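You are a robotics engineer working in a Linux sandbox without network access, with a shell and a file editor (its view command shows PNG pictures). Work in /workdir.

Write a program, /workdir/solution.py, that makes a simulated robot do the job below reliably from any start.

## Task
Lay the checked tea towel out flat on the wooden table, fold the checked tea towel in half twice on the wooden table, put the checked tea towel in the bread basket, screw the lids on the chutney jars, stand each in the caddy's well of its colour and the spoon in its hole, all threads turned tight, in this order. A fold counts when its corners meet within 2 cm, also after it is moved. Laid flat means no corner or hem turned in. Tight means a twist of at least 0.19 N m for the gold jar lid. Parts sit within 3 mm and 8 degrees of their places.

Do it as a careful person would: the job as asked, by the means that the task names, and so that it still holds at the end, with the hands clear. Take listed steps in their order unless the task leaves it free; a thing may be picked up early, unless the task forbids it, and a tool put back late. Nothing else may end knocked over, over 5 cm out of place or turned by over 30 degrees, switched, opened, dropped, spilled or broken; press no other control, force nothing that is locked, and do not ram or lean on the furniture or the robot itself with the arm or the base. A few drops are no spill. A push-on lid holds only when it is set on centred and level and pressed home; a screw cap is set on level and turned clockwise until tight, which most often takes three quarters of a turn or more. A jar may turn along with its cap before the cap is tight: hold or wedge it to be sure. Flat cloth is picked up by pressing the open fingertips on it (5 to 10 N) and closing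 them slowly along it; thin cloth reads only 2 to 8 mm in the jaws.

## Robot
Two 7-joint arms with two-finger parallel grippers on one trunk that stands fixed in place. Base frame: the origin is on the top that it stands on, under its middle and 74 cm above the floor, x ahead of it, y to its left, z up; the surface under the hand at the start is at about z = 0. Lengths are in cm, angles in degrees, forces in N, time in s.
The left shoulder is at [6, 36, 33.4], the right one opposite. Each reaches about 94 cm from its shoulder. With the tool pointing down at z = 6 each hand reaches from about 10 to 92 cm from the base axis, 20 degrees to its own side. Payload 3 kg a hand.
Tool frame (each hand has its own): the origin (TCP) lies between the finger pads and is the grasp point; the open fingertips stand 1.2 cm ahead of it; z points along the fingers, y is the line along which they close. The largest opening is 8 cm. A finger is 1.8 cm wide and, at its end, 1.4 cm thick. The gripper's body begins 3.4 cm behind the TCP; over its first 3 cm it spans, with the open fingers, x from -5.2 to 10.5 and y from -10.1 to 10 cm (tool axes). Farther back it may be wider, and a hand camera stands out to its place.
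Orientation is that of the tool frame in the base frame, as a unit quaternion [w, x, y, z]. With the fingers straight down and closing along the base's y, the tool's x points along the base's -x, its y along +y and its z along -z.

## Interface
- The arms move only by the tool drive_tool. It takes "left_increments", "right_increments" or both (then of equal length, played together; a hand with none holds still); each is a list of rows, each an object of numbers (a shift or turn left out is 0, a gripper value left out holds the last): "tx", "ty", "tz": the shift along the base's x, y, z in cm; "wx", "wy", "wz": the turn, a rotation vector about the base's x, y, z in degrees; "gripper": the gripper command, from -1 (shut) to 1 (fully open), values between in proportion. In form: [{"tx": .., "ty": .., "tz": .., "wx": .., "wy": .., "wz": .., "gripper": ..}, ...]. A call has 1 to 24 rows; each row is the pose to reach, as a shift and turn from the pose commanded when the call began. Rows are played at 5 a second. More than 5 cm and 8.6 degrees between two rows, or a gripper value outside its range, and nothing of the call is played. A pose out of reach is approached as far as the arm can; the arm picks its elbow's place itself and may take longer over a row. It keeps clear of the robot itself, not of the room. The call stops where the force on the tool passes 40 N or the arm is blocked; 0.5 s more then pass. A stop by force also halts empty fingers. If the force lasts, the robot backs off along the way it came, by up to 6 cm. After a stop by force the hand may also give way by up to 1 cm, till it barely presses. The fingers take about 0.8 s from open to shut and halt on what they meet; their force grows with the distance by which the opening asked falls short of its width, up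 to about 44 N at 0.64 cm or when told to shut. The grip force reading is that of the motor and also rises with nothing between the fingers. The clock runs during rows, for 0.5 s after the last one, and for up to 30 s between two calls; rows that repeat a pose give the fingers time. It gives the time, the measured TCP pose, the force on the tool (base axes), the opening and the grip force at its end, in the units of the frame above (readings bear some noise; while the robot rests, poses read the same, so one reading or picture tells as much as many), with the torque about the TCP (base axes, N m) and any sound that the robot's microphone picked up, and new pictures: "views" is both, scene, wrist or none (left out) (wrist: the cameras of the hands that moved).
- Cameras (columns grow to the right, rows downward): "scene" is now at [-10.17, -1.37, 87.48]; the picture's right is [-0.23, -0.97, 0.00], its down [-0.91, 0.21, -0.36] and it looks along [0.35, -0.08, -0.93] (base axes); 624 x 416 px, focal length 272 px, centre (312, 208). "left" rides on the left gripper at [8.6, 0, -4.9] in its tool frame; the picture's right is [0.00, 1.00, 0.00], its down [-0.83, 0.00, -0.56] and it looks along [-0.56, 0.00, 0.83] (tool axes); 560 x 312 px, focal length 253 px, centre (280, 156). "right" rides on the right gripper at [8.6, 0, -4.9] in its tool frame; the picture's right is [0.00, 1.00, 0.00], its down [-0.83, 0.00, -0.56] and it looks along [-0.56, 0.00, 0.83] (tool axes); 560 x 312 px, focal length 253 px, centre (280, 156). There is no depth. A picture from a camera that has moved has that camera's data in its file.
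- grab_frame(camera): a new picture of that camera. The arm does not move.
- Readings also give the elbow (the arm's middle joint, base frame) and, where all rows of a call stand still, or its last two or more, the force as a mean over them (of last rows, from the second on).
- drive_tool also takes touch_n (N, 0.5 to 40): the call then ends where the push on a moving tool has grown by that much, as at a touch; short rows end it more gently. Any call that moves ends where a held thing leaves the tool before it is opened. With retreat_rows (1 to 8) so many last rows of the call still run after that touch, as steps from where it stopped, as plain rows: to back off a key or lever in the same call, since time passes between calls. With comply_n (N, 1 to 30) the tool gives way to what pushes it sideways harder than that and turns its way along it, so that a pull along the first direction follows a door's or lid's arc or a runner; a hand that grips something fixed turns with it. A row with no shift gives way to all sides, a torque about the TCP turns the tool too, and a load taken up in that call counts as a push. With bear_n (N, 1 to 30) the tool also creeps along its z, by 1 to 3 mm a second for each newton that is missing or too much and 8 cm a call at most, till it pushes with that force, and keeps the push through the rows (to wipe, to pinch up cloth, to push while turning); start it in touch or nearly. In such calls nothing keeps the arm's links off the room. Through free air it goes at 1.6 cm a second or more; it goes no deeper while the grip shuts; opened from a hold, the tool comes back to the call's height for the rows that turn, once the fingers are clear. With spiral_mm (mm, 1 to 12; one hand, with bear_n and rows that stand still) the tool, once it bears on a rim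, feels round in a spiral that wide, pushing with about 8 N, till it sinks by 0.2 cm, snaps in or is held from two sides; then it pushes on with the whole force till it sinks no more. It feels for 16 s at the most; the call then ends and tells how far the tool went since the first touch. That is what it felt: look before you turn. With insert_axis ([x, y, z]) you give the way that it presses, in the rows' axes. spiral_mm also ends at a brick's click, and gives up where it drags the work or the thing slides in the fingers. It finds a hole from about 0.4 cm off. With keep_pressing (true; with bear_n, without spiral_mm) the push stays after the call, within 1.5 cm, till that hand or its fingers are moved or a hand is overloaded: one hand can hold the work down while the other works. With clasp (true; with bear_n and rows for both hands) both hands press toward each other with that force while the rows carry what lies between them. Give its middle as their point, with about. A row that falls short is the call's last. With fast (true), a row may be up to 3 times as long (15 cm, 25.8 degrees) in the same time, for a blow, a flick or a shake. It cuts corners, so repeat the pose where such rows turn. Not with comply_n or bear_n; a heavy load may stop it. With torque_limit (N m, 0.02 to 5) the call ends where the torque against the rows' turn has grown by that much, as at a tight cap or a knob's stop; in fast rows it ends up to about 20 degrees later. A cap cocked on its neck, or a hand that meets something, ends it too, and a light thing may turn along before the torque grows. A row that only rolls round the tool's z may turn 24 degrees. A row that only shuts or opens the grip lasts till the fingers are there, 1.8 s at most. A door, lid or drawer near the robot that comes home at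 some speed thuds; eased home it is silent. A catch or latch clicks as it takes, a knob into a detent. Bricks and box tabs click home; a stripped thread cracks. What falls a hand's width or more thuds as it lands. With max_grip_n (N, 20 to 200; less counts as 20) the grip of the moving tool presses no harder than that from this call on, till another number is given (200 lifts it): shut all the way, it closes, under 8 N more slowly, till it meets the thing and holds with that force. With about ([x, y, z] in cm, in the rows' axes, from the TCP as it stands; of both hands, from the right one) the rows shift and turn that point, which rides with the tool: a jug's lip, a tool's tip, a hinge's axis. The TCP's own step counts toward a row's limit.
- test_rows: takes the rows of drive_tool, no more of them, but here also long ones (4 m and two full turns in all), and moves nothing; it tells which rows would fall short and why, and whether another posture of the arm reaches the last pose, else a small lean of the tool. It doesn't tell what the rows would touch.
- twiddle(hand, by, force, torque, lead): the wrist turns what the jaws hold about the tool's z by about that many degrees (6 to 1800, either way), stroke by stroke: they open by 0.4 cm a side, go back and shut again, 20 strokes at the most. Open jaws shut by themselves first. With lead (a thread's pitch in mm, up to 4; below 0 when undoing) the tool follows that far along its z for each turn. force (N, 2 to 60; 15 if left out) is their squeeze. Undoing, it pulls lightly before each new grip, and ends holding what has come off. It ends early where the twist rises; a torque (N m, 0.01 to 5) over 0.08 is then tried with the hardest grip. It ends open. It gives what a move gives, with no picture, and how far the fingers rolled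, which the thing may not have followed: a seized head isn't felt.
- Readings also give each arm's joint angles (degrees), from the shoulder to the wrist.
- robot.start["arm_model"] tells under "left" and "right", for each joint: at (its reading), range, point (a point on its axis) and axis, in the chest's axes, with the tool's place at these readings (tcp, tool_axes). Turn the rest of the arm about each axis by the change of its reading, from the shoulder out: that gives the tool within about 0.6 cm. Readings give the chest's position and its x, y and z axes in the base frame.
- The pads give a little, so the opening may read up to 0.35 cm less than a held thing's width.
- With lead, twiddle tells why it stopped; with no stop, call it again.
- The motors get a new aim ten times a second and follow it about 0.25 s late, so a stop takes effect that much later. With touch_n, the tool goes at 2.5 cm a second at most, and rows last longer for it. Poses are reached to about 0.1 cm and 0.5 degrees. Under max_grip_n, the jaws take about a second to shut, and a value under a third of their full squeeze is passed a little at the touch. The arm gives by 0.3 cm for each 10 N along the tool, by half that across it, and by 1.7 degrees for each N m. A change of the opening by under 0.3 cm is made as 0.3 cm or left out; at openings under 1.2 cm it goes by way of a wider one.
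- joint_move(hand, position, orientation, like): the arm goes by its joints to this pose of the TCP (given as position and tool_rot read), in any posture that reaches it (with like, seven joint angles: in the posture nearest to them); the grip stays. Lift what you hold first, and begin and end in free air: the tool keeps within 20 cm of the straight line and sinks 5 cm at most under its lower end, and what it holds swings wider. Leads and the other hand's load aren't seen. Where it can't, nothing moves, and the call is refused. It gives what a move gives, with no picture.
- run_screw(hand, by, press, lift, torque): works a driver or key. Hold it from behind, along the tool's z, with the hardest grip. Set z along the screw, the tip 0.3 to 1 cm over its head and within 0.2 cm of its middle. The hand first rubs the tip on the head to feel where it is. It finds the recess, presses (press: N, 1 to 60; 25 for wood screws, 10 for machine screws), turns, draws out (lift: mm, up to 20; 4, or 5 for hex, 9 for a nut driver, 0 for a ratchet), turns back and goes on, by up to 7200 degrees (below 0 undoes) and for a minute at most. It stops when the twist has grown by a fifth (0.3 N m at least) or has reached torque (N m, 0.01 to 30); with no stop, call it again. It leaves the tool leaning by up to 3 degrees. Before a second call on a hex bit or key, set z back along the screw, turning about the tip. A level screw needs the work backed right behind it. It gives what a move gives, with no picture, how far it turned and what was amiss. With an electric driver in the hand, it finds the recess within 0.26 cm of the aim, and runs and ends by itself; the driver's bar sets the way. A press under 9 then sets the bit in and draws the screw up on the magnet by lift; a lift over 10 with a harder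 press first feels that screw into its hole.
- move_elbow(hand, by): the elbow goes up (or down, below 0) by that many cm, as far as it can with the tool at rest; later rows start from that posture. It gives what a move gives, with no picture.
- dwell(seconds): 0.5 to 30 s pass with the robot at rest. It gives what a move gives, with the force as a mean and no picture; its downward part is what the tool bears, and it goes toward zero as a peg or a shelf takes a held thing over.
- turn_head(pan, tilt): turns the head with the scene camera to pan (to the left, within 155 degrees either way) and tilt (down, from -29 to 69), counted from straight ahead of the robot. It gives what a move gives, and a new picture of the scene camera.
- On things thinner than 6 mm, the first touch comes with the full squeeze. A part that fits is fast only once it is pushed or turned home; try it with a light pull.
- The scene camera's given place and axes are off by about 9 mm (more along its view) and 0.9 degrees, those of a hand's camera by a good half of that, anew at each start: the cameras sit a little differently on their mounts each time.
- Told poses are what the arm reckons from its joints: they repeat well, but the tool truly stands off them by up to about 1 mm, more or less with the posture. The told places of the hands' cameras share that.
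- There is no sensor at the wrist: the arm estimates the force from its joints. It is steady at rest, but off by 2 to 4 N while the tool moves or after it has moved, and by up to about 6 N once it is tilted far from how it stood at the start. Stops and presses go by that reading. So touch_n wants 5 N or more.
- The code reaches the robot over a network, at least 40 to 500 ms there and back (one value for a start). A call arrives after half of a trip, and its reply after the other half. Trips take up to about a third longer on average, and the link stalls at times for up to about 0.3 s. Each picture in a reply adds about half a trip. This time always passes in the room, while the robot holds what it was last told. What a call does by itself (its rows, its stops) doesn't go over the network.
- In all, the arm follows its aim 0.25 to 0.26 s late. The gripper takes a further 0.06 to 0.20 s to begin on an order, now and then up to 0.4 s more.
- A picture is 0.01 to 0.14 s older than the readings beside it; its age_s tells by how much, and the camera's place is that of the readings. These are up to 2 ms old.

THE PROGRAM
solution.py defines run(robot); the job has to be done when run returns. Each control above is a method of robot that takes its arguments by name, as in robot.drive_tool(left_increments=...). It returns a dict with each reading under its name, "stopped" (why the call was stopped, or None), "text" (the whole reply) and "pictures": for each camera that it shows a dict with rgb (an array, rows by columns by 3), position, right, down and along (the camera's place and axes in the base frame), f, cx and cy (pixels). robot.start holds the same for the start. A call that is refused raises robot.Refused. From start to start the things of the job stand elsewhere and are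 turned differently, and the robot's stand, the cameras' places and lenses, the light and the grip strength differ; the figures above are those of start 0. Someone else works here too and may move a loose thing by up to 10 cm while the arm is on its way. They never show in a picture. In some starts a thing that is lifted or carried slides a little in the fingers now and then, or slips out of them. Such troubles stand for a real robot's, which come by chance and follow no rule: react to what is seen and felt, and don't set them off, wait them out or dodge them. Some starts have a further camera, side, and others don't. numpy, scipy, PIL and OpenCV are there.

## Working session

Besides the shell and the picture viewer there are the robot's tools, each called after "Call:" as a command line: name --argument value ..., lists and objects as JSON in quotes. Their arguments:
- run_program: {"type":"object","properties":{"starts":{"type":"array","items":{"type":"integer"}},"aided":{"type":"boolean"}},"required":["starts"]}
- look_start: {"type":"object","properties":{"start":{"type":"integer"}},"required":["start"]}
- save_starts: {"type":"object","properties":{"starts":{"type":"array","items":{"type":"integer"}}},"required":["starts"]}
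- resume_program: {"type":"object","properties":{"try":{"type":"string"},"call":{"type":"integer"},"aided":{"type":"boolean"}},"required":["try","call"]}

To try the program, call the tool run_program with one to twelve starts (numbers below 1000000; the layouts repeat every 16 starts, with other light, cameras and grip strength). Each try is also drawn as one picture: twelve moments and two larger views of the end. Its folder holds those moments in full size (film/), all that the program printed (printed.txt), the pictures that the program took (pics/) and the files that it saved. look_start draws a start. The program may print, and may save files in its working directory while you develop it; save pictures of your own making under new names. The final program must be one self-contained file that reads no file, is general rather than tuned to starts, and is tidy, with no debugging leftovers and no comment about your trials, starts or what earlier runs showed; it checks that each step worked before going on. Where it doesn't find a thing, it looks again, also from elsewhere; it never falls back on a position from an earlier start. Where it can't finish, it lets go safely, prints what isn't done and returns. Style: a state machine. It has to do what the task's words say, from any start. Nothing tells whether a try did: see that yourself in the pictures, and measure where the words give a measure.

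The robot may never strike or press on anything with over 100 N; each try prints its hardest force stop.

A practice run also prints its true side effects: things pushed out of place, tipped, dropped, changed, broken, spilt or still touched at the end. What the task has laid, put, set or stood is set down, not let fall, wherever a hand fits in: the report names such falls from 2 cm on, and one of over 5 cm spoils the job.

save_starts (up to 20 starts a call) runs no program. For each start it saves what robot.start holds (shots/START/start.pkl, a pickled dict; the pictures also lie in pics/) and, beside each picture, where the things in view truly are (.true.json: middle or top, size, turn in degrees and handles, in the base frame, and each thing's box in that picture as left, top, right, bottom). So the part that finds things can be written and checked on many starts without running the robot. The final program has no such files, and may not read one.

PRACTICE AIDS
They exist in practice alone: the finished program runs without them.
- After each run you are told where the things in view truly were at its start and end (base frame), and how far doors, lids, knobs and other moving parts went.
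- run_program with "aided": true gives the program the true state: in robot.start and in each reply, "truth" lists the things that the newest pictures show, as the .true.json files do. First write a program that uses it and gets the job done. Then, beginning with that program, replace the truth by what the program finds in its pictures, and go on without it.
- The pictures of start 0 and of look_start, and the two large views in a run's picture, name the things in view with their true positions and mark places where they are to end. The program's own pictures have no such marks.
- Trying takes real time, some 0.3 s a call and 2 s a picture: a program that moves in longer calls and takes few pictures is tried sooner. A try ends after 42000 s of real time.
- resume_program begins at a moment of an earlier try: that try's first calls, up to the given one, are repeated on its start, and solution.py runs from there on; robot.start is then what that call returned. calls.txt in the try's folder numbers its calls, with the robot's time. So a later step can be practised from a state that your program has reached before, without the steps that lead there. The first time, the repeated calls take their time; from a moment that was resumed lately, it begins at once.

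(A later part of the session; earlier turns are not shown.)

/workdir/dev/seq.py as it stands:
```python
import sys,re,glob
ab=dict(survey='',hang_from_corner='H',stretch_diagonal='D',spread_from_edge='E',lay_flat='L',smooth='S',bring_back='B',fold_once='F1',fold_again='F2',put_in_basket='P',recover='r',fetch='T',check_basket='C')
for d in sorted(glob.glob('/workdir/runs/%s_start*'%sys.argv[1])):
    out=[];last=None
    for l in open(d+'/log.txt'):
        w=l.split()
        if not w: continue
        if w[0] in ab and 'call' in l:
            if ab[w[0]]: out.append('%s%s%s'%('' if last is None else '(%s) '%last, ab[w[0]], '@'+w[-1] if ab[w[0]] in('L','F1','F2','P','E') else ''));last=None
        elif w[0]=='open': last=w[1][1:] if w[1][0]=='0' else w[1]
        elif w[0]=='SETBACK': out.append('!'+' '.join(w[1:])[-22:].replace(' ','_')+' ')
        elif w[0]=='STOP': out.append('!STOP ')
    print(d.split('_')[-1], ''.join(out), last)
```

```bash
cd /workdir; python3 dev/seq.py 133; python3 dev/seq.py 134; cat src/a_base.py
```

```text
start16 (.31) HD(.46) E@89(.67) L@114(.98) S(.98) B(.99) F1@154(.51) B(.51) F2@196(.26) P@233C!_18.0,_80.0,_0.0,_0.0] r!_18.0,_80.0,_0.0,_0.0] r None
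start17 (.31) HD(.46) E@89(.68) L@130(.99) B(.98) F1@162(.50) B(.50) F2@208(.26) P@245!.5,_-92.0,_-15.0,_0.0] r(.24) P@302!_the_hand_at_the_towel rP@314!_the_hand_at_the_towel rP@326!_the_hand_at_the_towel rP@338!_the_hand_at_the_towel rP@350!_the_hand_at_the_towel rP@362!_the_hand_at_the_towel rP@374!_the_hand_at_the_towel rP@386!_the_hand_at_the_towel rP@398!_the_hand_at_the_towel rP@410!_the_hand_at_the_towel rP@422!_the_hand_at_the_towel rP@434!_the_hand_at_the_towel rP@446!_the_hand_at_the_towel rP@458!_the_hand_at_the_towel rP@470!_the_hand_at_the_towel rP@482!_the_hand_at_the_towel rP@494!_the_hand_at_the_towel rP@506!_the_hand_at_the_towel rP@518!_the_hand_at_the_towel rP@530!_the_hand_at_the_towel rP@542!_the_hand_at_the_towel rP@554!_the_hand_at_the_towel rP@566!_the_hand_at_the_towel rP@578!_the_hand_at_the_towel rP@590!_the_hand_at_the_towel rP@602!_the_hand_at_the_towel rP@614!_the_hand_at_the_towel rr None
start18 (.31) HD(.41) E@89(.69) L@114(.98) B(.98) F1@146(.50) B(.52) F2@188(.26) P@225!STOP !ld_thing_left_the_tool r(.26) P@247C None
start19 (.31) HD(.46) E@89(.63) L@114(.90) S(.97) HD(.37) E@174(.57) HD!_the_hand_at_the_towel (.37) r(.36) HD(.32) E@241 .52
start20 (.31) HD(.45) E@97(.69) L@122(.93) S(.97) HD(.47) E@182(.54) HD(.45) E@224(.76) L@249 None
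start21 (.31) H!3.0,_-146.8,_0.0,_0.0] r(.31) HD(.46) E@108(.71) HD(.40) E@177(.56) HD(.49) E@216(.76) HD(.30) E@269(.56) HD(.45) E@308 .52
start22 (.31) HD(.43) E@97(.71) L@138(.91) S(.98) B(.98) F1@178(.50) B(.50) F2@220(.26) P@257C!ot_slide_into_its_well rrrrrrrrrrrrrrrrrrrrrrrrrrrrrrrrrrrrrrrr None
start23 (.31) HD(.42) E@89(.76) H!,_3.9,_72.2,_0.0,_0.0] r(.76) H!,_3.9,_71.1,_0.0,_0.0] r(.76) H!,_3.9,_72.5,_0.0,_0.0] r(.76) H!,_3.9,_72.3,_0.0,_0.0] r(.76) H!,_3.9,_72.5,_0.0,_0.0] r(.76) HD(.42) E@207(.54) HD(.40) E@246(.69) HD(.33) E@317 .48
start24 (.31) HD(.47) E@89(.73) L@114(.97) B(.98) F1@146(.50) B(.50) F2@188(.26) P@225C!3.2,_45.0,_-22.0,_0.0] rrrrrrrrrrrrrrrrrrrrrrrrrrrrrrrrrrrrrr None
start25 (.31) HD(.43) E@89(.66) HD(.43) E@142(.55) HD(.52) E@181(.73) HD(.32) E@250 .50
start16 (.31) HD(.42) E@96 .71
start17 (.31) HD(.47) E@89 .71
start18 (.31) HD(.46) E@89 .75
start19 (.31) HD(.43) E@89 .86
start20 (.31) HD(.46) E@97 .81
start21 (.31) HD(.46) E@91 .75
"""Folds the tea towel into the bread basket, closes the chutney jars and fills the caddy.

Lengths are in cm, angles in degrees and forces in N, all in the base frame. A pose is
[x, y, z, yaw, lean, roll]: with the last three at zero the fingers point down and close along y;
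lean tips them toward the heading `yaw` (away from the hand camera), roll toward `yaw` + 90.
"""
import contextlib
import itertools
import math
from typing import NamedTuple

import cv2
import numpy as np
from scipy import ndimage
from scipy.optimize import least_squares
from scipy.spatial.transform import Rotation

HANDS = ("left", "right")
SHOULDER = {"left": np.array([6.0, 36.0]), "right": np.array([6.0, -36.0])}
MID_YAW = {"left": -45.0, "right": 45.0}  # middle of the wrist's range, counted from the arm's heading
YAW_RANGE = 135.0
MAX_ROWS = 24
ROW_KEYS = ("tx", "ty", "tz", "wx", "wy", "wz")


class Setback(Exception):
    """A step did not work as planned; the state machine looks again and repeats it."""


class OutOfReach(Setback):
    """A hand did not get to a pose."""


# ---------------------------------------------------------------- geometry

def vec(*values):
    return np.array(values, float)


def norm(v):
    return float(np.linalg.norm(v))


def unit(v):
    return np.asarray(v, float) / max(norm(v), 1e-9)


def heading(v):
    return math.degrees(math.atan2(v[1], v[0]))


def toward(angle):
    return vec(math.cos(math.radians(angle)), math.sin(math.radians(angle)))


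def left_of(v):
    return vec(-v[1], v[0])


def nearest_turn(angle, wanted, period=360.0):
    """The angle, changed by whole periods, that lies nearest to `wanted`."""
    return (angle - wanted + period / 2) % period - period / 2 + wanted


def pose(xy, z, yaw=0.0, lean=0.0, roll=0.0):
    return vec(xy[0], xy[1], z, yaw, lean, roll)


def shifted(p, xy=(0.0, 0.0), z=0.0, yaw=0.0):
    return p + pose(xy, z, yaw)


def at_height(p, z):
    return pose(p, z, *p[3:])


def rotation(p):
    return Rotation.from_euler("ZXY", [p[3], p[5], 180.0 - p[4]], degrees=True)


def mid_yaw(hand, xy):
    """The yaw at which the wrist stands in the middle of its range over this place."""
    return heading(np.asarray(xy[:2]) - SHOULDER[hand]) + MID_YAW[hand]


def gripper_value(opening):
    return float(np.clip(opening / 4.0 - 1.0, -1.0, 1.0))


def rows_along(poses, opening=None):
    """The rows that lead from the first of these poses through the others."""
    rows, turn = [], np.zeros(3)
    for p in poses[1:]:
        short = (rotation(p) * rotation(poses[0]).inv()).as_rotvec(degrees=True)
        turn = min((short + 360 * k * unit(short) for k in (-1, 0, 1)), key=lambda t, last=turn: norm(t - last))
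        rows.append(dict(zip(ROW_KEYS, map(float, np.r_[p[:3] - poses[0][:3], turn]))))
        if opening is not None:
            rows[-1]["gripper"] = gripper_value(opening)
    return rows


# ---------------------------------------------------------------- motion

class Arms:
    """Moves the hands through poses and keeps the newest readings."""

    def __init__(self, robot):
        self.robot = robot
        self.reading = robot.start

    def call(self, name, **arguments):
        try:
            reply = getattr(self.robot, name)(**arguments)
        except self.robot.Refused as refusal:
            raise Setback(f"{name} was refused: {refusal}") from refusal
        if "left_position" in reply:
            self.reading = reply
        return reply

    def rotation(self, hand):
        w, x, y, z = self.reading[hand + "_tool_rot"]
        return Rotation.from_quat([x, y, z, w])

    def pose(self, hand):
        position = self.reading[hand + "_position"]
        yaw, roll, pitch = self.rotation(hand).as_euler("ZXY", degrees=True)
        return vec(*position, nearest_turn(yaw, mid_yaw(hand, position)), nearest_turn(180.0 - pitch, 0.0), roll)

    def width(self, hand):
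        return self.reading[hand + "_width"]

    def force(self, hand):
        return np.array(self.reading[hand + "_ft_force"], float)

    def stopped_by(self, words):
        return words in (self.reading["stopped"] or "")

    def play(self, rows, **options):
        """Plays raw rows, given for each hand; tells whether all of them were played."""
        increments = {hand + "_increments": list(hand_rows) for hand, hand_rows in rows.items()}
        return not self.call("drive_tool", **increments, **options)["stopped"]

    def _steps(self, paths, step):
        """Cuts the hands' paths into equally many poses that are short enough for a row each."""
        steps = {hand: [self.pose(hand)] for hand in paths}
        for index in range(max(len(path) for path in paths.values())):
            goals = [path[min(index, len(path) - 1)] for path in paths.values()]
            changes = [goal - steps[hand][-1] for hand, goal in zip(paths, goals)]
            count = math.ceil(max(max(norm(c[:3]) / step, np.abs(c[3:]).sum() / 8.3, 1e-3) for c in changes))
            for hand, change in zip(paths, changes):
                start = steps[hand][-1]
                steps[hand] += [start + change * i / count for i in range(1, count + 1)]
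        return steps

    def move(self, step=4.5, opening=None, touch_n=None, max_grip_n=None, **paths):
        """Moves each named hand to a pose or through a list of poses.

        Returns True on arrival and False where `touch_n` ended the move; any other stop is a setback.
        """
        paths = {hand: np.atleast_2d(np.array(path, float)) for hand, path in paths.items()}
        options = {key: value for key, value in (("touch_n", touch_n), ("max_grip_n", max_grip_n)) if value}
        steps = self._steps(paths, step)
        for first in range(0, len(next(iter(steps.values()))) - 1, MAX_ROWS):
            chunk = {hand: poses[first:first + MAX_ROWS + 1] for hand, poses in steps.items()}
            if not self.play({hand: rows_along(poses, opening) for hand, poses in chunk.items()}, **options):
                if touch_n and self.stopped_by("as was asked"):
                    return False
                raise Setback(self.reading["stopped"].split(";")[0])
            for hand, poses in chunk.items():
                now = self.pose(hand)
                if norm(now[:3] - poses[-1][:3]) > 1.5 or (rotation(now) * rotation(poses[-1]).inv()).magnitude() > 0.15:
                    raise OutOfReach(f"the {hand} hand fell short of {np.round(poses[-1], 1).tolist()}")
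        return True

    def lift(self, hand, z, **options):
        """Raises the hand straight up to this height, if it is lower."""
        if self.pose(hand)[2] < z - 0.2:
            self.move(**{hand: at_height(self.pose(hand), z)}, **options)

    def grip(self, hands, opening, **options):
        hands = [hands] if isinstance(hands, str) else hands
        self.play({hand: [{"gripper": gripper_value(opening)}] * 2 for hand in hands}, **options)

    def reaches(self, hand, path):
        """Tells whether the hand can follow this path from where it is."""
        corners = [self.pose(hand)] + list(np.atleast_2d(np.array(path, float)))
        poses = corners[:1]
        for a, b in zip(corners, corners[1:]):
            count = math.ceil(max(np.abs(b - a)[3:].sum() / 60.0, 1e-3))
            poses += [a + (b - a) * i / count for i in range(1, count + 1)]
        reply = self.robot.test_rows(**{hand + "_increments": rows_along(poses)})
        return hand + " hand would fall short" not in reply
```

```bash
cd /workdir; cat src/f_robot.py; cat src/z_main.py
```

```text
# ---------------------------------------------------------------- planning moves

FINGERTIP = 1.24  # how far the TCP stands over what the fingertips touch
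PLY = 0.1  # how thick one layer of cloth is
SCOOP = {1: (0.13, 0.2), 2: (0.21, 0.5), 4: (0.26, 0.45)}  # for so many layers: the step between the fingers, the extra press
PARKED = {"left": pose((48, 40), 30, -20), "right": pose((38, -52), 30, 30)}
HUB = {"left": pose((32, 10), 22, -60), "right": pose((25, 6), 18, 80)}
ROBOT_POSTS = [(6, 36, 9.5, 60), (6, -36, 9.5, 60), (0, 0, 7.5, 90)]  # x, y, radius and height
WRIST_POINTS = [(*(radius * toward(angle)), z) for angle in range(0, 360, 30)
                for radius, z in ((4.5, -11), (5, -16), (6, -21), (6, -27))]
WALL = 78.3
STAND_FRONT, STAND_END, STAND_TOP, STAND_SLOPE = 50.0, 3.0, 26.6, 2.1  # the wedge that is left to the leaflet


def hand_points(opening):
    """Points on the outside of the fingers, the gripper's body and its camera, in tool axes."""
    fingers = [(x, side * (opening / 2 + y), z) for side in (-1, 1) for x in (-0.9, 0.9)
               for z, thickness in ((1.2, 1.4), (-1.0, 2.0), (-3.4, 2.8)) for y in (0, thickness)]
    body = [(x, y, z) for x in (-3.2, 0, 3.2) for y in np.linspace(-10.2, 10.2, 11) for z in (-3.4, -10)]
    camera = [(x, y, -4.7) for x in (-5.4, 5.5, 8, 10.9) for y in (-2, 0, 2)]
    return np.array(fingers + body + camera)


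def clearance(p, opening, posts):
    """The least gap between the hand at this pose and a number of upright posts."""
    points, posts = rotation(p).apply(hand_points(opening)) + p[:3], np.array(posts + ROBOT_POSTS)
    beside = np.linalg.norm(points[:, None, :2] - posts[:, :2], axis=2) - posts[:, 2]
    return float(np.maximum(beside, points[:, None, 2] - posts[:, 3]).min())


def room_at_back(p):
    """The least gap between the hand and wrist at this pose and the wall or the leaflet before it."""
    x, y, z = (rotation(p).apply(np.r_[hand_points(5.0), WRIST_POINTS]) + p[:3]).T
    before = (z - STAND_SLOPE * (x - STAND_FRONT)) / math.hypot(1, STAND_SLOPE)
    return float(min(np.max([y - STAND_END, z - STAND_TOP, before], axis=0).min(), WALL - x.max()))


def contact_height(p, layers):
    """How high the TCP stands when the fingertips meet so many layers of cloth."""
    lean = math.radians(abs(p[4]))
    return FINGERTIP * math.cos(lean) + 0.9 * math.sin(lean) + 0.04 + PLY * layers


def tipped(p, direction, angle):
    """The pose rolled so that the fingers tip toward this direction, which lowers the finger on the other side."""
    return pose(p, p[2], p[3], p[4], math.copysign(angle, direction @ toward(p[3] + 90)))


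class Worker(Arms):
    """The arms together with their cameras."""

    def __init__(self, robot):
        super().__init__(robot)
        self.lenses = {hand: Lens() for hand in HANDS}
        self.posts = []  # what stands on the table and is to be kept clear of

    def view(self, hand):
        return View(self.call("grab_frame", camera=hand)["pictures"][hand], self.lenses[hand])

    def is_free(self, p, opening=5.5):
        return min(room_at_back(p), clearance(p, opening, self.posts)) > 0.3

    def route(self, hand, goal, over):
        """A clear way to the goal that stays at the height `over` or above and is in reach, or None."""
        now = self.pose(hand)
        rise, arrive = (at_height(p, max(p[2], over)) for p in (now, goal))
        hub = at_height(HUB[hand], max(HUB[hand][2], over))
        margin = min(3.0, room_at_back(now), room_at_back(goal)) - 0.3
        retreats = [shifted(now, shift, 4) for shift in (16 * unit(SHOULDER[hand] + (25, 0) - now[:2]), (-18, 0))]
        before = pose((min(goal[0], STAND_FRONT - 8), goal[1]), *arrive[2:])
        for path in ([rise, arrive, goal], [rise, pose(hub, hub[2], *now[3:]), hub, before, arrive, goal],
                     *([shifted(now, z=2), p, at_height(p, max(p[2], over)), arrive, goal] for p in retreats)):
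            passed = np.concatenate([np.linspace(a, b, 15) for a, b in zip(path, path[1:])])
            if min(map(room_at_back, passed)) > margin and self.reaches(hand, path):
                return path
        return None

    def travel(self, hand, goals, over=16.0, **options):
        """Goes to the first of these poses that can be reached, and returns it."""
        for _ in range(2):
            for goal in np.atleast_2d(goals):
                path = self.route(hand, goal, over)
                if path is not None:
                    with contextlib.suppress(OutOfReach):
                        self.move(**{hand: path}, **options)
                        return goal
            self.raise_elbows(*HANDS)
        raise OutOfReach(f"the {hand} hand cannot reach {np.round(np.atleast_2d(goals)[0], 1).tolist()}")

    def raise_elbows(self, *hands):
        """Brings back elbows that have swung sideways, where they hinder both arms."""
        for hand in hands:
            with contextlib.suppress(Setback):
                self.call("move_elbow", hand=hand, by=20.0)

    def look_down(self, hand, xy, height, lean=-22.0, over=16.0):
        """A picture from straight above a place."""
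        side = 1 if hand == "right" else -1
        self.travel(hand, [view_pose(xy, height, side * yaw, lean) for yaw in (45, 10, 80, -25, 120)], over)
        return self.view(hand)

    def feel_down(self, hand, z, step=0.5, force=6):
        """Lowers the hand toward this height till it touches something; returns the height where it stands."""
        self.move(**{hand: at_height(self.pose(hand), z)}, step=step, touch_n=force)
        return self.pose(hand)[2]

    def holds(self, hand, least, most):
        return least < self.width(hand) < most and self.reading[hand + "_gripper_force"] > 2

    def park(self, hand):
        if norm(self.pose(hand)[:3] - PARKED[hand][:3]) > 1:
            self.travel(hand, PARKED[hand], over=22.0)
            self.raise_elbows(hand)

    def pinch(self, grasps, opening, layers=1):
        """Presses the open fingertips on flat cloth and closes them slowly along it; tells whether they hold it."""
        touch = {hand: contact_height(p, layers) for hand, p in grasps.items()}
        self.press_down({hand: at_height(p, touch[hand]) for hand, p in grasps.items()}, opening)
        rise = {hand: float(np.clip(self.pose(hand)[2] - touch[hand], -0.15, 0.6)) for hand in grasps}
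        for _ in range(3):
            widths = np.r_[np.linspace(opening, 0, math.ceil(opening / 0.72) + 1)[1:], 0, 0]
            if self.play({hand: [{"gripper": gripper_value(width), "tx": 0.001 * i, "tz": rise[hand]}
                                 for i, width in enumerate(widths)] for hand in grasps}):
                break
            opening, rise = max(0.1, *(self.width(hand) for hand in grasps)), dict.fromkeys(grasps, -0.1)
        self.move(**{hand: at_height(self.pose(hand), touch[hand] + 2.0) for hand in grasps}, opening=0, step=1.5)
        return all(self.has_cloth(hand) for hand in grasps)

    def press_down(self, touching, opening):
        """Eases the open fingertips down to a little below these poses, where they bear with about 7 N."""
        self.move(**{hand: shifted(p, z=2.5) for hand, p in touching.items()}, opening=opening, step=3.0)
        descent = [{"tz": z - 2.5} for z in (1.5, 0.8, 0.45, 0.3, 0.2, 0.1, 0.0, -0.1, -0.2, -0.27, -0.27)]
        self.play(dict.fromkeys(touching, descent))

    def scoop(self, pins, outward, opening, layers):
        """Takes up all layers at an edge of the towel.

        One finger pins them at the place given for the hand, while the other one, on the `outward`
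        side, scrapes along the table toward it.
        """
        step, press = SCOOP[layers]

        def at(pin, width):
            roll = math.atan2(step, max(width, 1.5) + 1.4)
            z = contact_height(pin, 0) - 0.04 + step - width / 2 * math.sin(roll)
            return tipped(pose(pin[:2] + max(width, 0.8) / 2 * outward, z, *pin[3:]), -outward, math.degrees(roll))

        widths = np.r_[opening, np.linspace(opening, 0, 11), 0, 0]
        for share in (1.0, 0.5, 0.0):
            self.press_down({hand: at(pin, opening) for hand, pin in pins.items()}, opening)
            if self.play_grips({hand: [at(pin, opening)] + [shifted(at(pin, width), z=-share * press) for width in widths]
                                for hand, pin in pins.items()}, widths):
                break
        self.move(**{hand: pose(self.pose(hand), 3.5, *pin[3:]) for hand, pin in pins.items()}, opening=0, step=1.5)

    def play_grips(self, paths, widths):
        """Goes from the first pose of each path through the others, a row each, with these openings of the jaws."""
        return self.play({hand: [dict(row, gripper=gripper_value(width), tx=row["tx"] + 0.001 * i)
                                 for i, (row, width) in enumerate(zip(rows_along(path), widths))]
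                          for hand, path in paths.items()})

    def has_cloth(self, hand):
        return self.holds(hand, 0.1, 2.5)

    def check_cloth(self, *hands):
        for hand in hands:
            if not self.has_cloth(hand):
                raise Setback(f"the {hand} hand has no hold on the towel")

    def carry(self, step=3.0, **paths):
        self.move(step=step, opening=0, **paths)
        self.check_cloth(*paths)

    def release(self, hands, opening=3.5, z=12.0):
        """Opens the fingers and raises the hands straight up."""
        self.play({hand: [{"gripper": gripper_value(opening)}] for hand in hands})
        self.move(**{hand: at_height(self.pose(hand), max(z, self.pose(hand)[2])) for hand in hands})


# ---------------------------------------------------------------- the state machine

def work_through(work, state, restart, patience):
    """Runs states till one returns None. After a setback it recovers and goes on from `restart`."""
    for _ in range(patience):
        try:
            state = state()
        except Setback as setback:
            print(f"{state.__name__}: {setback}")
            with contextlib.suppress(Setback):
                work.recover()
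            state = restart
        if state is None:
            return True
    return False


def run(robot):
    worker = Worker(robot)
    towel, jars = TowelWork(worker), JarWork(worker)

    def get_ready():
        jars.calibrate_cameras()
        jars.search("left", jars.take_stock, "a jar, a lid or the caddy")
        worker.posts = [(*xy, *size) for xy in jars.jars.values() for size in ((5.0, 2.7), (2.7, 5.7))]

    for work, state, patience in ((jars, get_ready, 4), (towel, towel.survey, 70), (jars, jars.choose_step, 40)):
        if not work_through(work, state, state, patience):
            with contextlib.suppress(Setback):
                work.recover()
            break
    for hand in HANDS:
        with contextlib.suppress(Setback):
            worker.park(hand)
    undone = towel.undone() + jars.undone()
    print("Not done: " + "; ".join(undone) + "." if undone else "The job is done.")
```

```bash
cd /workdir; sed -n 1,290p src/g_towel.py
```

```text
# ---------------------------------------------------------------- the towel

CLEAR_AREA = vec(57.0, 29.2)  # the middle of the free part of the table that both hands reach
HANG_HEIGHT = 53.0
EDGE_INSET, EDGE_OPENING = 3.9, 4.5  # how far inside an edge the inner finger is set, and the jaws' opening
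CRUMPLED, FLAT, HALVED, QUARTERED, IN_BASKET = range(5)
SIZE = {FLAT: (WIDTH, LENGTH), HALVED: (WIDTH / 2 + 0.5, LENGTH + 0.3), QUARTERED: (WIDTH / 2 + 0.6, LENGTH / 2 + 0.6)}
TOLERANCE = {FLAT: 1.6, HALVED: 2.2, QUARTERED: 2.2}  # how far the outline may stray before a stage counts as lost
LAYERS = {FLAT: 1, HALVED: 2, QUARTERED: 4}
PLACE = {FLAT: vec(43.7, 10.0), HALVED: vec(61.9, 12.9)}  # where the corner with the least room round it should lie
LEEWAY = {FLAT: vec(0.7, 0.9), HALVED: vec(0.7, 0.5)}
FLAP = 4.3  # how much cloth a fold takes into the jaws


def abreast(span, stations):
    """Paths for both hands side by side along y, from stations (x, y of the middle, z, tilt toward +x, lean).

    The lean tips the right hand, and with it its camera, over the towel and away from what stands beside it.
    """
    return {"left": [pose((x, y + span / 2), z, -90, 0, tilt) for x, y, z, tilt, _ in stations],
            "right": [pose((x, y - span / 2), z, 90, -lean, -tilt) for x, y, z, tilt, lean in stations]}


def hanging_from(xy, z=HANG_HEIGHT):
    """The left hand's pose for holding the towel up over a place, leaning outward to keep the wrist low."""
    return pose(xy, z, heading(np.asarray(xy) - SHOULDER["left"]), 50 * z / HANG_HEIGHT)


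def across_corner(corner, opening):
    """The grasp that closes across a corner's axis, with both fingers on the cloth."""
    return pose(corner.xy + (opening - 1.2) * toward(corner.inward), 0, corner.inward)


def along_edge(corner, side, offset=2.0):
    """The grasp that gathers an edge next to its corner; `side` is 1 for the corner's left edge, -1 for its right."""
    along, inward = corner.inward + 45 * side, corner.inward - 45 * side
    return pose(corner.xy + offset * toward(along) + (EDGE_INSET - EDGE_OPENING / 2) * toward(inward), 0, along)


def near_grasp(hand, corner):
    """The grasp at this hand's end of an edge that faces the robot."""
    return along_edge(corner, 1 if hand == "right" else -1)


class FoldPlan(NamedTuple):
    """How one of the two folds is made."""
    length: float  # from the edge that is taken to the one that stays
    breadth: float
    holds: dict  # for each hand: how far left of the middle it holds, its lean, and a factor on its heights
    top: float  # the lift to this height draws the edge that stays within reach,
    far: float  # about so far from where the other one lay; the more cloth the jaws have taken, the nearer it comes
    swerve: float  # how far to the left the hands go as they lift
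    loop: float  # how much more cloth the crease takes up than in a single layer
    drift: float  # how far to the right the upper half spreads as it is laid down


FOLD_PLANS = {
    FLAT: FoldPlan(WIDTH, LENGTH, {"left": (18.5, 0, 0.96), "right": (-17.5, -15, 1.0)}, 18.5, 20.1, 0.0, 0.0, 0.0),
    HALVED: FoldPlan(LENGTH, 15.45, {"left": (-6.4, 22, 1.0), "right": (6.2, 14, 1.0)}, 26.5, 21.1, 2.5, 0.6, 0.6)}


class Fold:
    """Places the hands for a fold. Distances count from `origin` along `way`, toward the edge that stays."""

    def __init__(self, origin, way, plan):
        self.origin, self.way, self.holds = origin, way, plan.holds

    def point(self, along, left=0.0):
        return self.origin + np.multiply.outer(along, self.way) + np.multiply.outer(left, left_of(self.way))

    def pose(self, hand, along, z, aside=0.0):
        side, lean, factor = self.holds[hand]
        xy = self.point(along, side + aside)
        return pose(xy, factor * z, nearest_turn(heading(-side * left_of(self.way)), mid_yaw(hand, xy)), lean)

    def paths(self, stations):
        return {hand: [self.pose(hand, *station) for station in stations] for hand in HANDS}


class TowelWork:
    """States for the towel. Each one returns the state that follows.

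    The towel is hung from one corner to find the opposite one, stretched between these two to bring
    out a third, and spread from a long edge. Both hands fold it, and the right one trails it into the basket.
    """

    def __init__(self, worker):
        self.worker = worker
        self.stage = CRUMPLED
        self.towel = None
        self.box = None
        self.basket = None
        self.laid = False  # whether the towel lies as `lay_flat` left it
        self.crease = -90.0  # the heading from the folded towel's middle to its last crease
        self.insets = itertools.cycle((2.7, 3.2, 2.3))  # how far inside that crease the inner finger is set
        overview = Towel(View(worker.reading["pictures"]["scene"], Lens()), vec(37, -20), 55, last_row=np.inf)
        self.place = overview.centre if overview.found else CLEAR_AREA  # where the towel was last seen

    def undone(self):
        return ["laying the towel flat", "folding the towel once", "folding the towel again",
                "putting the towel in the basket"][self.stage:]

    # ---- looking

    def look(self, hand, xy, height, reach=32.0):
        """The towel as seen from above a place."""
        yaws = [0.0] if norm(xy - CLEAR_AREA) < 1 else heading(xy - SHOULDER[hand]) + vec(0, -40, 40)
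        self.worker.travel(hand, [view_pose(xy - height * math.tan(math.radians(27.5 + lean)) * toward(yaw), height, yaw, lean)
                                  for lean in (-18.5, -5, 10) for yaw in yaws], over=14.0)
        return Towel(self.worker.view(hand), xy, reach)

    def look_over(self, xy):
        """The towel as seen over a place by the hand on that side, with the other one out of the way."""
        if xy[1] < -34:
            self.worker.park("left")
            return Towel(self.worker.look_down("right", xy, 42, -26.0, over=22.0), xy)
        self.worker.park("right")
        return self.look("left", CLEAR_AREA if norm(xy - CLEAR_AREA) < 12 else xy, 47 if xy[1] > 0 else 38)

    def find_towel(self):
        """Looks from one place after another till a picture shows all of the towel."""
        places = [self.place, CLEAR_AREA, vec(35, 0), vec(28, -22), vec(35, -55), vec(30, 30)]
        for _ in range(9):
            xy = places.pop(0)
            with contextlib.suppress(OutOfReach):
                towel = self.look_over(xy)
                if towel.found and towel.area > 60:
                    self.towel, self.place = towel, towel.centre
                    if towel.whole or norm(towel.centre - xy) < 3:
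                        return towel
                    places.insert(0, towel.centre)
            places.append(xy)
        raise Setback("the towel is not to be seen")

    def look_at_basket(self):
        """Looks down from one place after another till the basket is seen from above; returns that view."""
        places = [vec(25, -55), vec(30, -75), vec(30, -30), vec(50, -70)]
        places = places if self.basket is None else [self.basket.centre] + places
        while places:
            xy = places.pop(0)
            with contextlib.suppress(OutOfReach):
                view = self.worker.look_down("right", xy, 42, -26.0, over=22.0)
                self.basket = find_basket(view, xy, 22)
                if self.basket is not None:
                    return view
        raise Setback("the basket is not to be seen")

    def look_close(self, hand):
        """The towel as the hand sees it from over its grasp; it has to lie where it was seen before."""
        here = self.worker.pose(hand)[:2]
        towel = Towel(self.worker.view(hand), here, 16.0)
        if towel.found:
            gaps = np.linalg.norm(towel.rim[::3, None] - self.towel.outline[::3], axis=2).min(axis=1)
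            if len(gaps) and np.percentile(gaps, 60) < 1.2:
                return towel
        raise Setback("the towel is no longer where it was")

    def confirm(self, hand, corner):
        """The same corner as the hand's camera sees it from close by."""
        return next((seen for seen in self.look_close(hand).corners() if norm(seen.xy - corner.xy) < 2.0), corner)

    def misfit(self, stage):
        """How far the towel's outline is from the rectangle that it makes at this stage."""
        self.box, stray = self.towel.rectangle()
        size = vec(self.box.depth, self.box.breadth)
        return max(stray, *np.abs((np.sort(size) if stage == QUARTERED else size) - SIZE[stage]))

    def way_back(self):
        """The shift that brings the flat or halved towel to its place."""
        return PLACE[self.stage] - self.box.corners()[0 if self.stage == FLAT else 3]

    def near_edge(self):
        """The true corners of a long edge that faces the robot, one for each hand, or None."""
        for right, left in itertools.permutations(self.towel.corners(), 2):
            along = heading(left.xy - right.xy)
            turns = (nearest_turn(right.inward - along + 45, 0), nearest_turn(left.inward - along + 135, 0))
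            if LENGTH - 3.5 < norm(left.xy - right.xy) < LENGTH + 1 and abs(along - 90) < 30 and max(map(abs, turns)) < 33:
                return {"left": left, "right": right}
        return None

    def free_corner(self, hand):
        """A corner of the towel, or else one of its tips, that this hand can pinch; or None."""
        towel = self.towel
        tips = [towel.tip(toward(heading(vec(55, 10) - towel.centre) + turn)) for turn in (0, 60, -60, 120, -120, 180)]
        return next((corner for corner in towel.uppermost(towel.corners(0.84)) + towel.corners(0.6) + tips
                     if norm(corner.xy - SHOULDER[hand]) > 42 and self.placed(hand, across_corner(corner, 5.0)) is not None), None)

    # ---- handling

    def placed(self, hand, grasp):
        """The grasp within the wrist's range, leant and turned as little as keeps the hand clear; or None."""
        middle = mid_yaw(hand, grasp)
        yaws = np.clip(nearest_turn(grasp[3], middle) + vec(0, 15, -15, 30, -30), middle - YAW_RANGE, middle + YAW_RANGE)
        options = [pose(grasp, 1.3, yaw, lean) for yaw in yaws for lean in (0, -8, -15, -25)]
        return next((p for p in options if self.worker.is_free(p) and 33 < norm(p[:2] - SHOULDER[hand]) < 78), None)

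    def hover(self, grasps, opening):
        """Brings the hands over their grasps; returns these as the hands can take them."""
        grasps = {hand: self.placed(hand, p) for hand, p in grasps.items()}
        if any(p is None for p in grasps.values()):
            raise Setback("there is no room for the hand at the towel")
        for hand in sorted(grasps):
            self.worker.travel(hand, at_height(grasps[hand], 13), over=13, opening=opening)
        return grasps

    def pinch_corner(self, hand, corner):
        """Pinches a corner across its axis, a little wider and farther in after each miss."""
        for opening in (5.0, 5.5, 6.0):
            grasp = self.hover({hand: across_corner(corner, opening)}, opening)[hand]
            corner = self.confirm(hand, corner)
            if self.worker.pinch({hand: pose(across_corner(corner, opening), *grasp[2:])}, opening):
                return
        raise Setback("the towel's corner could not be pinched")

    def pinch_edges(self, corners, grasp_at):
        """Pinches next to these corners, given for each hand. A hand that misses tries again, wider."""
        grasps = self.hover({hand: grasp_at(hand, corner) for hand, corner in corners.items()}, EDGE_OPENING)
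        grasps = {hand: pose(grasp_at(hand, self.confirm(hand, corners[hand])), *p[2:]) for hand, p in grasps.items()}
        for extra in (0.0, 0.5, 1.0):
            if self.worker.pinch(grasps, EDGE_OPENING + extra):
                return
            grasps = {hand: p for hand, p in grasps.items() if not self.worker.has_cloth(hand)}
        raise Setback("the towel could not be pinched")

    def span(self):
        return norm(self.worker.pose("left")[:2] - self.worker.pose("right")[:2])

    def tauten(self, longest):
        """Draws the left hand away from the right till the cloth pulls; returns how far apart they end."""
        worker = self.worker
        left, right = worker.pose("left"), worker.pose("right")
        if not worker.move(left=pose((left[0], right[1] + longest), *left[2:]), step=0.4, opening=0, touch_n=6):
            worker.move(left=shifted(worker.pose("left"), (0, -1.0)), opening=0)
        worker.check_cloth(*HANDS)
        return self.span()

    def slide(self, xy, shift, layers):
        """Presses the left hand's open fingertips on the towel here and draws it along."""
        worker = self.worker
        yaws = nearest_turn(heading(shift), mid_yaw("left", xy), 180) + vec(0, 30, -30, 60, -60, 90, -90)
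        presses = [pose(xy, 0, yaw, 15 * math.cos(math.radians(yaw))) for yaw in yaws]
        presses = [at_height(p, contact_height(p, layers) - 0.3) for p in presses]
        press = next((p for p in presses if worker.is_free(p, 8.0) and worker.is_free(shifted(p, shift), 8.0)), None)
        if press is None:
            raise Setback("there is no room for the hand at the towel")
        worker.travel("left", at_height(press, 3), over=12, opening=8.0)
        worker.move(left=press, step=0.3)
        count = min(MAX_ROWS, math.ceil(norm(shift) / 0.7))
        worker.play({"left": [dict(zip(ROW_KEYS, shift * i / count)) for i in range(1, count + 1)]})
        worker.move(left=shifted(worker.pose("left"), -unit(shift), 10))
        self.place = self.place + shift

    def fold_over(self, way):
        """Takes the edge from which `way` points into the towel, and lays it on the opposite one.

        Returns the fold, counted from where the edges meet.
        """
        worker, stage, plan = self.worker, self.stage, FOLD_PLANS[self.stage]
        half, swerve = plan.length / 2, plan.swerve
        fold = Fold(self.box.centre - half * way, way, plan)
        self.take_edge(fold)
        self.stage = CRUMPLED
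        worker.carry(**fold.paths([(FLAP, 8, 0.3 * swerve), (2.5, 0.6 * plan.top, swerve), (2.0, plan.top, swerve)]), step=2.5)
        worker.carry(**fold.paths([(plan.far - half, plan.top - 4.0, swerve)]), step=2.0)
        edge, way = self.far_edge(fold.point(plan.far), way, plan.breadth)
        flap = FLAP + float(np.clip(0.8 * (fold.point(plan.far) - edge) @ fold.way, -1.5, 1.5))
        fold, radius = Fold(edge + plan.drift * left_of(way), way, plan), half - flap - plan.loop
        arc = [(along * radius - half, FINGERTIP + up * radius) for along, up in ((0.12, 1.14), (0.43, 0.94), (0.78, 0.48))]
        worker.carry(**fold.paths(arc + [(-flap - 0.9, 4.4), (-flap - 0.2, 3.1)]), step=2.0)
        self.wipe_open(fold, flap, 2 * LAYERS[stage])
        self.stage, self.place = stage + 1, fold.point(-half / 2)
        self.press_corner(fold, -plan.breadth / 2)
        return fold

    def take_edge(self, fold):
        """Scoops up all layers next to both ends of the edge that is to be folded over."""
        worker, missing = self.worker, HANDS
        if not all(worker.is_free(fold.pose(hand, FLAP - 2.75, FINGERTIP)) for hand in HANDS):
            raise Setback("there is no room for the hands at the towel")
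        for hand, z in zip(HANDS, (13, 8)):
            worker.travel(hand, fold.pose(hand, FLAP - 2.75, z), over=z + 2, opening=5.5)
        self.look_close("left")
        for _ in range(3):
            worker.scoop({hand: fold.pose(hand, FLAP, 0) for hand in missing}, -fold.way, 5.5, LAYERS[self.stage])
            missing = [hand for hand in missing if not worker.has_cloth(hand) or self.left_lying(hand, fold)]
            if not missing:
                return
        raise Setback("the pinch did not take all layers")
```

```bash
cd /workdir; sed -n 290,545p src/g_towel.py
```

```text
        raise Setback("the pinch did not take all layers")

    def left_lying(self, hand, fold):
        """Tells whether cloth still lies on the table where this hand has scooped it up."""
        view, (along, left) = self.worker.view(hand), np.meshgrid(np.linspace(1.0, 2.4, 6), np.linspace(-0.8, 0.8, 6))
        inside, outside = (woodiness(*view.tint(view.sample(fold.point(along - back, left + fold.holds[hand][0]), PLY)))
                           for back in (0, 4))
        return np.mean(inside < np.median(outside) - 0.12) > 0.25

    def far_edge(self, guess, way, breadth):
        """The middle of the edge that trails on the table, and the way toward it; each camera gives what is near it."""
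        points = [np.empty((0, 2))]
        for hand in HANDS:
            towel = Towel(self.worker.view(hand), guess, breadth / 2 + 12, z=0.25, last_row=np.inf)
            if towel.found:
                points.append(towel.rim[np.abs((towel.rim - self.worker.pose(hand)[:2]) @ left_of(way)) < 19])
        return fit_end(np.concatenate(points), guess, way, breadth)

    def wipe_open(self, fold, flap, layers):
        """Lets go of a folded-over edge. The trailing finger catches its turned-back hem, lifts it over and presses it.

        A step gives that finger's place from where the cloth was pinned, its height over the cloth and the jaws' opening.
        """
        back_off = [(-0.9, 1.3, 2.0), (-1.5, 1.3, 4.0), (-2.0, 1.3, 6.0)] + [(-2.2, 1.3, 8.0)] * 4
        stroke = [(-2.2, 0.6), (-2.2, 0.25), (-1.4, 0.2), (-0.6, 0.2), (0.2, 0.2), (0.9, 0.25), (1.6, 0.4), (2.3, 0.7),
                  (3.0, 0.95), (3.7, 0.9), (4.2, 0.6)] + [(FLAP, up) for up in (0.25, 0.0, -0.2, -0.28, 1.0, 3.0)]

        def at(hand, along, up, width):
            roll = np.interp(along, (0.2, 3.0), (4, 13))
            p = fold.pose(hand, along + np.interp(along, (0, FLAP), (-flap, -FLAP)) + width / 2, 0)
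            slope = math.sin(math.radians(roll))
            z = contact_height(p, layers) + up + (width / 2 + 1.4) * slope
            return tipped(shifted(p, -FINGERTIP * slope * fold.way, z), fold.way, roll)

        for steps in (back_off, [(along, up, np.clip(6.3 - along, 2.7, 8.0)) for along, up in stroke]):
            self.worker.play_grips({hand: [self.worker.pose(hand)] + [at(hand, *step) for step in steps] for hand in HANDS},
                                   [step[2] for step in steps])
        self.worker.move(**{hand: shifted(self.worker.pose(hand), -3 * fold.way, 8) for hand in HANDS})

    def press_corner(self, fold, side):
        """Strokes down the corner that lies so far left of the middle of the edge just laid, with shut fingers."""
        worker, way = self.worker, fold.way
        press = pose(fold.point(-1.0, side - math.copysign(1.0, side)), 0, heading(way) - 90)
        press[2] = contact_height(press, LAYERS[self.stage])
        worker.park("right")
        worker.travel("left", shifted(press, -2.6 * way, 3), over=10, opening=0)
        worker.move(left=[shifted(press, -2.4 * way, 0.7), shifted(press, z=0.25)], step=1.0)
        worker.move(left=[shifted(press, z=-0.2), shifted(press, z=0.4)], step=0.3)
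        worker.lift("left", 8)

    # ---- states

    def survey(self):
        """Looks at the towel and picks the step that brings it on from how it lies."""
        towel = self.find_towel()
        if self.stage == CRUMPLED or self.misfit(self.stage) > TOLERANCE[self.stage]:
            self.stage = FLAT if self.misfit(FLAT) < 1.0 and towel.evenness(self.box) > 0.78 else CRUMPLED
        if self.stage == QUARTERED:
            return self.put_in_basket
        if self.stage != CRUMPLED:
            if (np.abs(self.way_back()) > LEEWAY[self.stage]).any():
                return self.bring_back
            return self.fold_once if self.stage == FLAT else self.fold_again
        if self.laid and self.misfit(FLAT) < 3.5 and self.box.point(self.box.depth / 2, 0)[0] < 72:
            return self.smooth
        edge = self.near_edge()
        if edge and not self.laid and all(self.placed(hand, near_grasp(hand, edge[hand])) is not None for hand in HANDS):
            return self.lay_flat
        return self.hang_from_corner

    def fetch(self):
        """Draws a towel that the left hand cannot reach toward the middle of the table."""
        worker = self.worker
        corner = self.free_corner("right")
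        if corner is None:
            raise Setback("the towel lies out of reach")
        worker.park("left")
        self.pinch_corner("right", corner)
        held = worker.pose("right")
        worker.carry(right=[at_height(held, 14), pose((39, max(held[1], -30)), 16, 0), pose((41, 2), 4, 45)])
        worker.release(["right"])
        self.place = vec(38, -12)
        return self.survey

    def hang_from_corner(self):
        """Lifts the towel by one corner and trails it down, so that the opposite corner comes to lie at its end."""
        worker, towel = self.worker, self.towel
        corner = self.free_corner("left")
        if corner is None:
            return self.fetch
        worker.park("right")
        self.pinch_corner("left", corner)
        start, held = vec(42, -14), worker.pose("left")
        over = np.clip(towel.centre, (34, -24), (49, 36))
        worker.carry(left=[at_height(held, 8), hanging_from((held[:2] + over) / 2, 26), hanging_from(over),
                           hanging_from((41, (over[1] + start[1]) / 2)), hanging_from(start)], step=4.0)
        self.place, self.laid = CLEAR_AREA, False
        worker.carry(left=[hanging_from((43, -8), 41), pose((47, 16), 27, -70, 20), pose((54, 51), 14, -90)], step=3.0)
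        return self.stretch_diagonal

    def stretch_diagonal(self):
        """Takes the towel's end with the right hand and lays it down from its diagonal, the side corners trailing."""
        worker = self.worker
        self.towel = self.look("right", vec(49, 18), 32)
        if not self.towel.found:
            raise Setback("the towel's end is not to be seen")
        self.pinch_corner("right", self.towel.tip(vec(0, -1)))
        worker.carry(**abreast(32, [(48, 29, 18, 0, 0), (47, 24, 31, 0, 0)]))
        span = self.tauten(45)
        y = 8.0 + span / 2
        worker.carry(**abreast(span, [(56, y, 31, 25, 15), (71, y, 31, 55, 15)]), step=4.0)
        paths = abreast(span, [(71, y, 25, 55, 20), (65, y, 21, 40, 20), (55, y, 12, 15, 15), (45, y, 4.5, 0, 5)])
        paths["left"].append(pose((41, 47), 3, -90))
        paths["right"].append(pose((40, 7), 3, 90))
        worker.carry(**paths, step=2.5)
        worker.release(["left"])
        return self.spread_from_edge

    def spread_from_edge(self):
        """Takes the other end of the long edge that the right hand holds, and spreads the towel from that edge.

        That edge has to lie uppermost, or the other half of the towel would hang over it.
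        """
        worker = self.worker
        self.towel = towel = self.look("left", CLEAR_AREA, 47)
        held = worker.pose("right")[:2]
        corners = [corner for corner in towel.uppermost(towel.corners()) if corner.xy[0] > held[0] + 8] if towel.found else []
        if not corners or not 31.5 < norm(corners[0].xy - held) < 40 or towel.skew(corners[0]) > 8:
            worker.release(["right"])
            return self.survey
        short_side = -math.copysign(1, nearest_turn(heading(held - corners[0].xy) - corners[0].inward, 0))
        self.pinch_edges({"left": corners[0]}, lambda _, corner: shifted(along_edge(corner, short_side, 1.3), yaw=180))

        def across(span, stations):
            return {"left": [pose((x, y + span / 2), z, 0, 0, -25) for x, y, z, _ in stations],
                    "right": [pose((x, y - span / 2), z, yaw) for x, y, z, yaw in stations]}

        worker.carry(left=[at_height(worker.pose("left"), 8)], right=[pose((44, 10), 10, 90)])
        worker.carry(**across(29, [(48, 25, 22, 90), (44, 25, 35, 90)]))
        span = self.tauten(32)
        worker.carry(**across(span - 1, [(39, 27.5, 35, -8)]))  # the turn opens the pleat that hangs from the right hand
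        worker.call("dwell", seconds=2.0)
        worker.carry(**across(span - 1, [(39.5, 27.5, 33, -8), (42, 27.5, 30, -8), (47, 27.5, 25.5, -8)]), step=1.2)
        worker.carry(left=[pose((58, 44), 19, 0, 25, -25), pose((65, 44), 12, 10, 15, -15), pose((66, 44), 3.5, 10, 15)],
                     right=[pose((55, 15), 18, 30, 10), pose((61, 19), 11, 50, 15), pose((64, 20), 3.5, 50, 15)])
        worker.release(HANDS)
        return self.survey

    def lay_flat(self):
        """Takes the clean near edge by both ends and lays the towel down toward the robot."""
        worker = self.worker
        self.pinch_edges(self.near_edge(), near_grasp)
        span, y = LENGTH - 4.2, CLEAR_AREA[1]
        worker.carry(**abreast(min(span, self.span()), [(47, y, 18, 0, 0), (52, y, 33, 15, 15)]), step=4.0)
        worker.carry(**abreast(span, [(73, y, 33, 55, 15)]), step=3.0)
        worker.call("dwell", seconds=2.0)  # a hem that swings forward as it lands is turned under
        worker.carry(**abreast(span, [(73, y, 30.5, 55, 15), (69, y, 28, 50, 15), (65, y, 24.7, 40, 15)]), step=1.2)
        worker.carry(**abreast(span, [(57, y, 17, 20, 10), (46, y, 5, 0, 0), (42, y, 1.75, 0, 0)]), step=2.5)
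        worker.play({hand: [{"tx": -w / 2, "gripper": gripper_value(w)} for w in (0, 1.25, 2.5, 2.5)] for hand in HANDS})
        worker.release(HANDS, 2.5)
        self.laid = True
        return self.survey

    def smooth(self):
        """Slides the towel by its far edge, which draws out what is tucked under at the near one."""
        self.slide(self.box.point(self.box.depth / 2 - 2.2, 0), 4.3 * self.box.ahead, 1)
        return self.survey

    def bring_back(self):
        """Slides the towel by its leading side to where the hands can work on it."""
        box, shift = self.box, self.way_back()
        shares = np.abs([unit(shift) @ box.ahead, unit(shift) @ box.left])
        room = (vec(box.depth, box.breadth) / 2 - np.maximum(3.5, 1.5 + 5.4 * shares[::-1])) / (shares + 1e-6)
        self.slide(box.centre + room.min() * unit(shift), shift, LAYERS[self.stage])
        return self.survey

    def fold_once(self):
        """Lays the near edge on the far one."""
        self.fold_over(self.box.ahead)
        return self.survey

    def fold_again(self):
        """Lays the strip's right end on its left one. The hands lean apart to keep the wrists clear of each other."""
        self.worker.move(left=[pose((58, 36), 30, -90), pose((58, 34), 20, self.box.yaw - 180, 22)])
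        self.crease = heading(-self.fold_over(self.box.left).way)
        return self.survey

    def put_in_basket(self):
        """Takes the towel by its last crease and trails it along the table and over the rim, so that it stays flat."""
        worker, box, inset = self.worker, self.box, next(self.insets)
        opening = inset + 1.5
        worker.park("left")
        self.look_at_basket()
        self.crease = nearest_turn(box.yaw + 90 * (box.breadth > box.depth), self.crease, 180)
        forward = toward(self.crease)
        pin = pose(box.centre + (max(box.depth, box.breadth) / 2 - inset) * forward, 0, self.crease + 90)
        pin = self.placed("right", pin)
        if pin is None:
            raise Setback("there is no room for the hand at the towel")
        worker.travel("right", at_height(shifted(pin, opening / 2 * forward), 13), over=14, opening=opening)
        self.look_close("right")
        worker.scoop({"right": pin}, forward, opening, 4)
        worker.check_cloth("right")
        lane = [pose((44, 11), 5.5, -35, 0, 15), pose((40.5, 4), 6.5, -15, 0, 15), pose((39.5, -8), 6, 0, 0, 15),
                pose((40, -34), 6, 0, 0, 15), pose((40.3, -40), 9, 0, 0, 15), pose((41, -54), 9.5, 5, 0, 15)]
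        for p in lane:
            if p[1] < pin[1] - 3:
                worker.carry(right=p, step=2.5)
                self.place, self.crease = p[:2] - 8 * toward(p[3] - 90), p[3] - 90
        path = self.way_into_basket()
        worker.carry(right=path[:-1], step=2.0)
        self.place, self.crease = self.basket.centre, self.basket.yaw - 180
        worker.move(right=path[-1], step=1.0, opening=0, touch_n=10)
        worker.release(["right"], 4.0, 20.0)
        return self.check_basket

    def way_into_basket(self):
        """A path that swings wide, so that the towel comes in line with the basket before it is drawn in."""
        basket = self.basket
        turn = pose((max(44, basket.point(21, 0)[0]), basket.point(23, -7)[1]), 9.5, -15, 0, 15)
        stations = [(17, -6, 9, -70, 0), (8, -2.5, 8, -90, 0.5), (0, -1.3, 6.5, -90, 1), (-5.5, -0.8, 5.5, -90, 1),
                    (-8, -0.5, 3.5, -90, 1)]
        for lean in (22, 30, 38):
            path = [turn] + [pose(basket.point(ahead, left), z, basket.yaw + yaw, -share * lean, 15 * (1 - share))
                             for ahead, left, z, yaw, share in stations]
            if self.worker.reaches("right", path + [shifted(path[-1], 2 * basket.left)]):
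                return path
        raise OutOfReach("the basket is out of reach")

    def check_basket(self):
        towel = Towel(self.look_at_basket(), self.basket.centre, z=BASKET_FLOOR + 1.0)
        if towel.found:
            self.place = towel.centre
            local = (towel.outline - self.basket.centre) @ np.array([self.basket.ahead, self.basket.left]).T
            if (np.abs(local) < (BASKET_LENGTH / 2, BASKET_WIDTH / 2)).all():
                self.stage = IN_BASKET
                return None
        raise Setback("the towel does not lie inside the basket")

    def recover(self):
        """Lays down what the hands still hold, and gets them clear."""
        worker = self.worker
        holding = [hand for hand in HANDS if worker.has_cloth(hand) and worker.pose(hand)[2] > 10]
        for hand in HANDS:
            if hand not in holding:
                worker.release([hand])
                worker.park(hand)
        if holding:
            high = float(np.clip(max(worker.pose(hand)[2] for hand in holding), 12, 35))
            paths = abreast(float(np.clip(self.span(), 20, 28)), [(46, 27, high, 0, 0), (53, 27, 3.5, 0, 0)])
            worker.move(**{hand: paths[hand] for hand in holding}, step=3.0)
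            self.place = CLEAR_AREA
            worker.release(holding)
```

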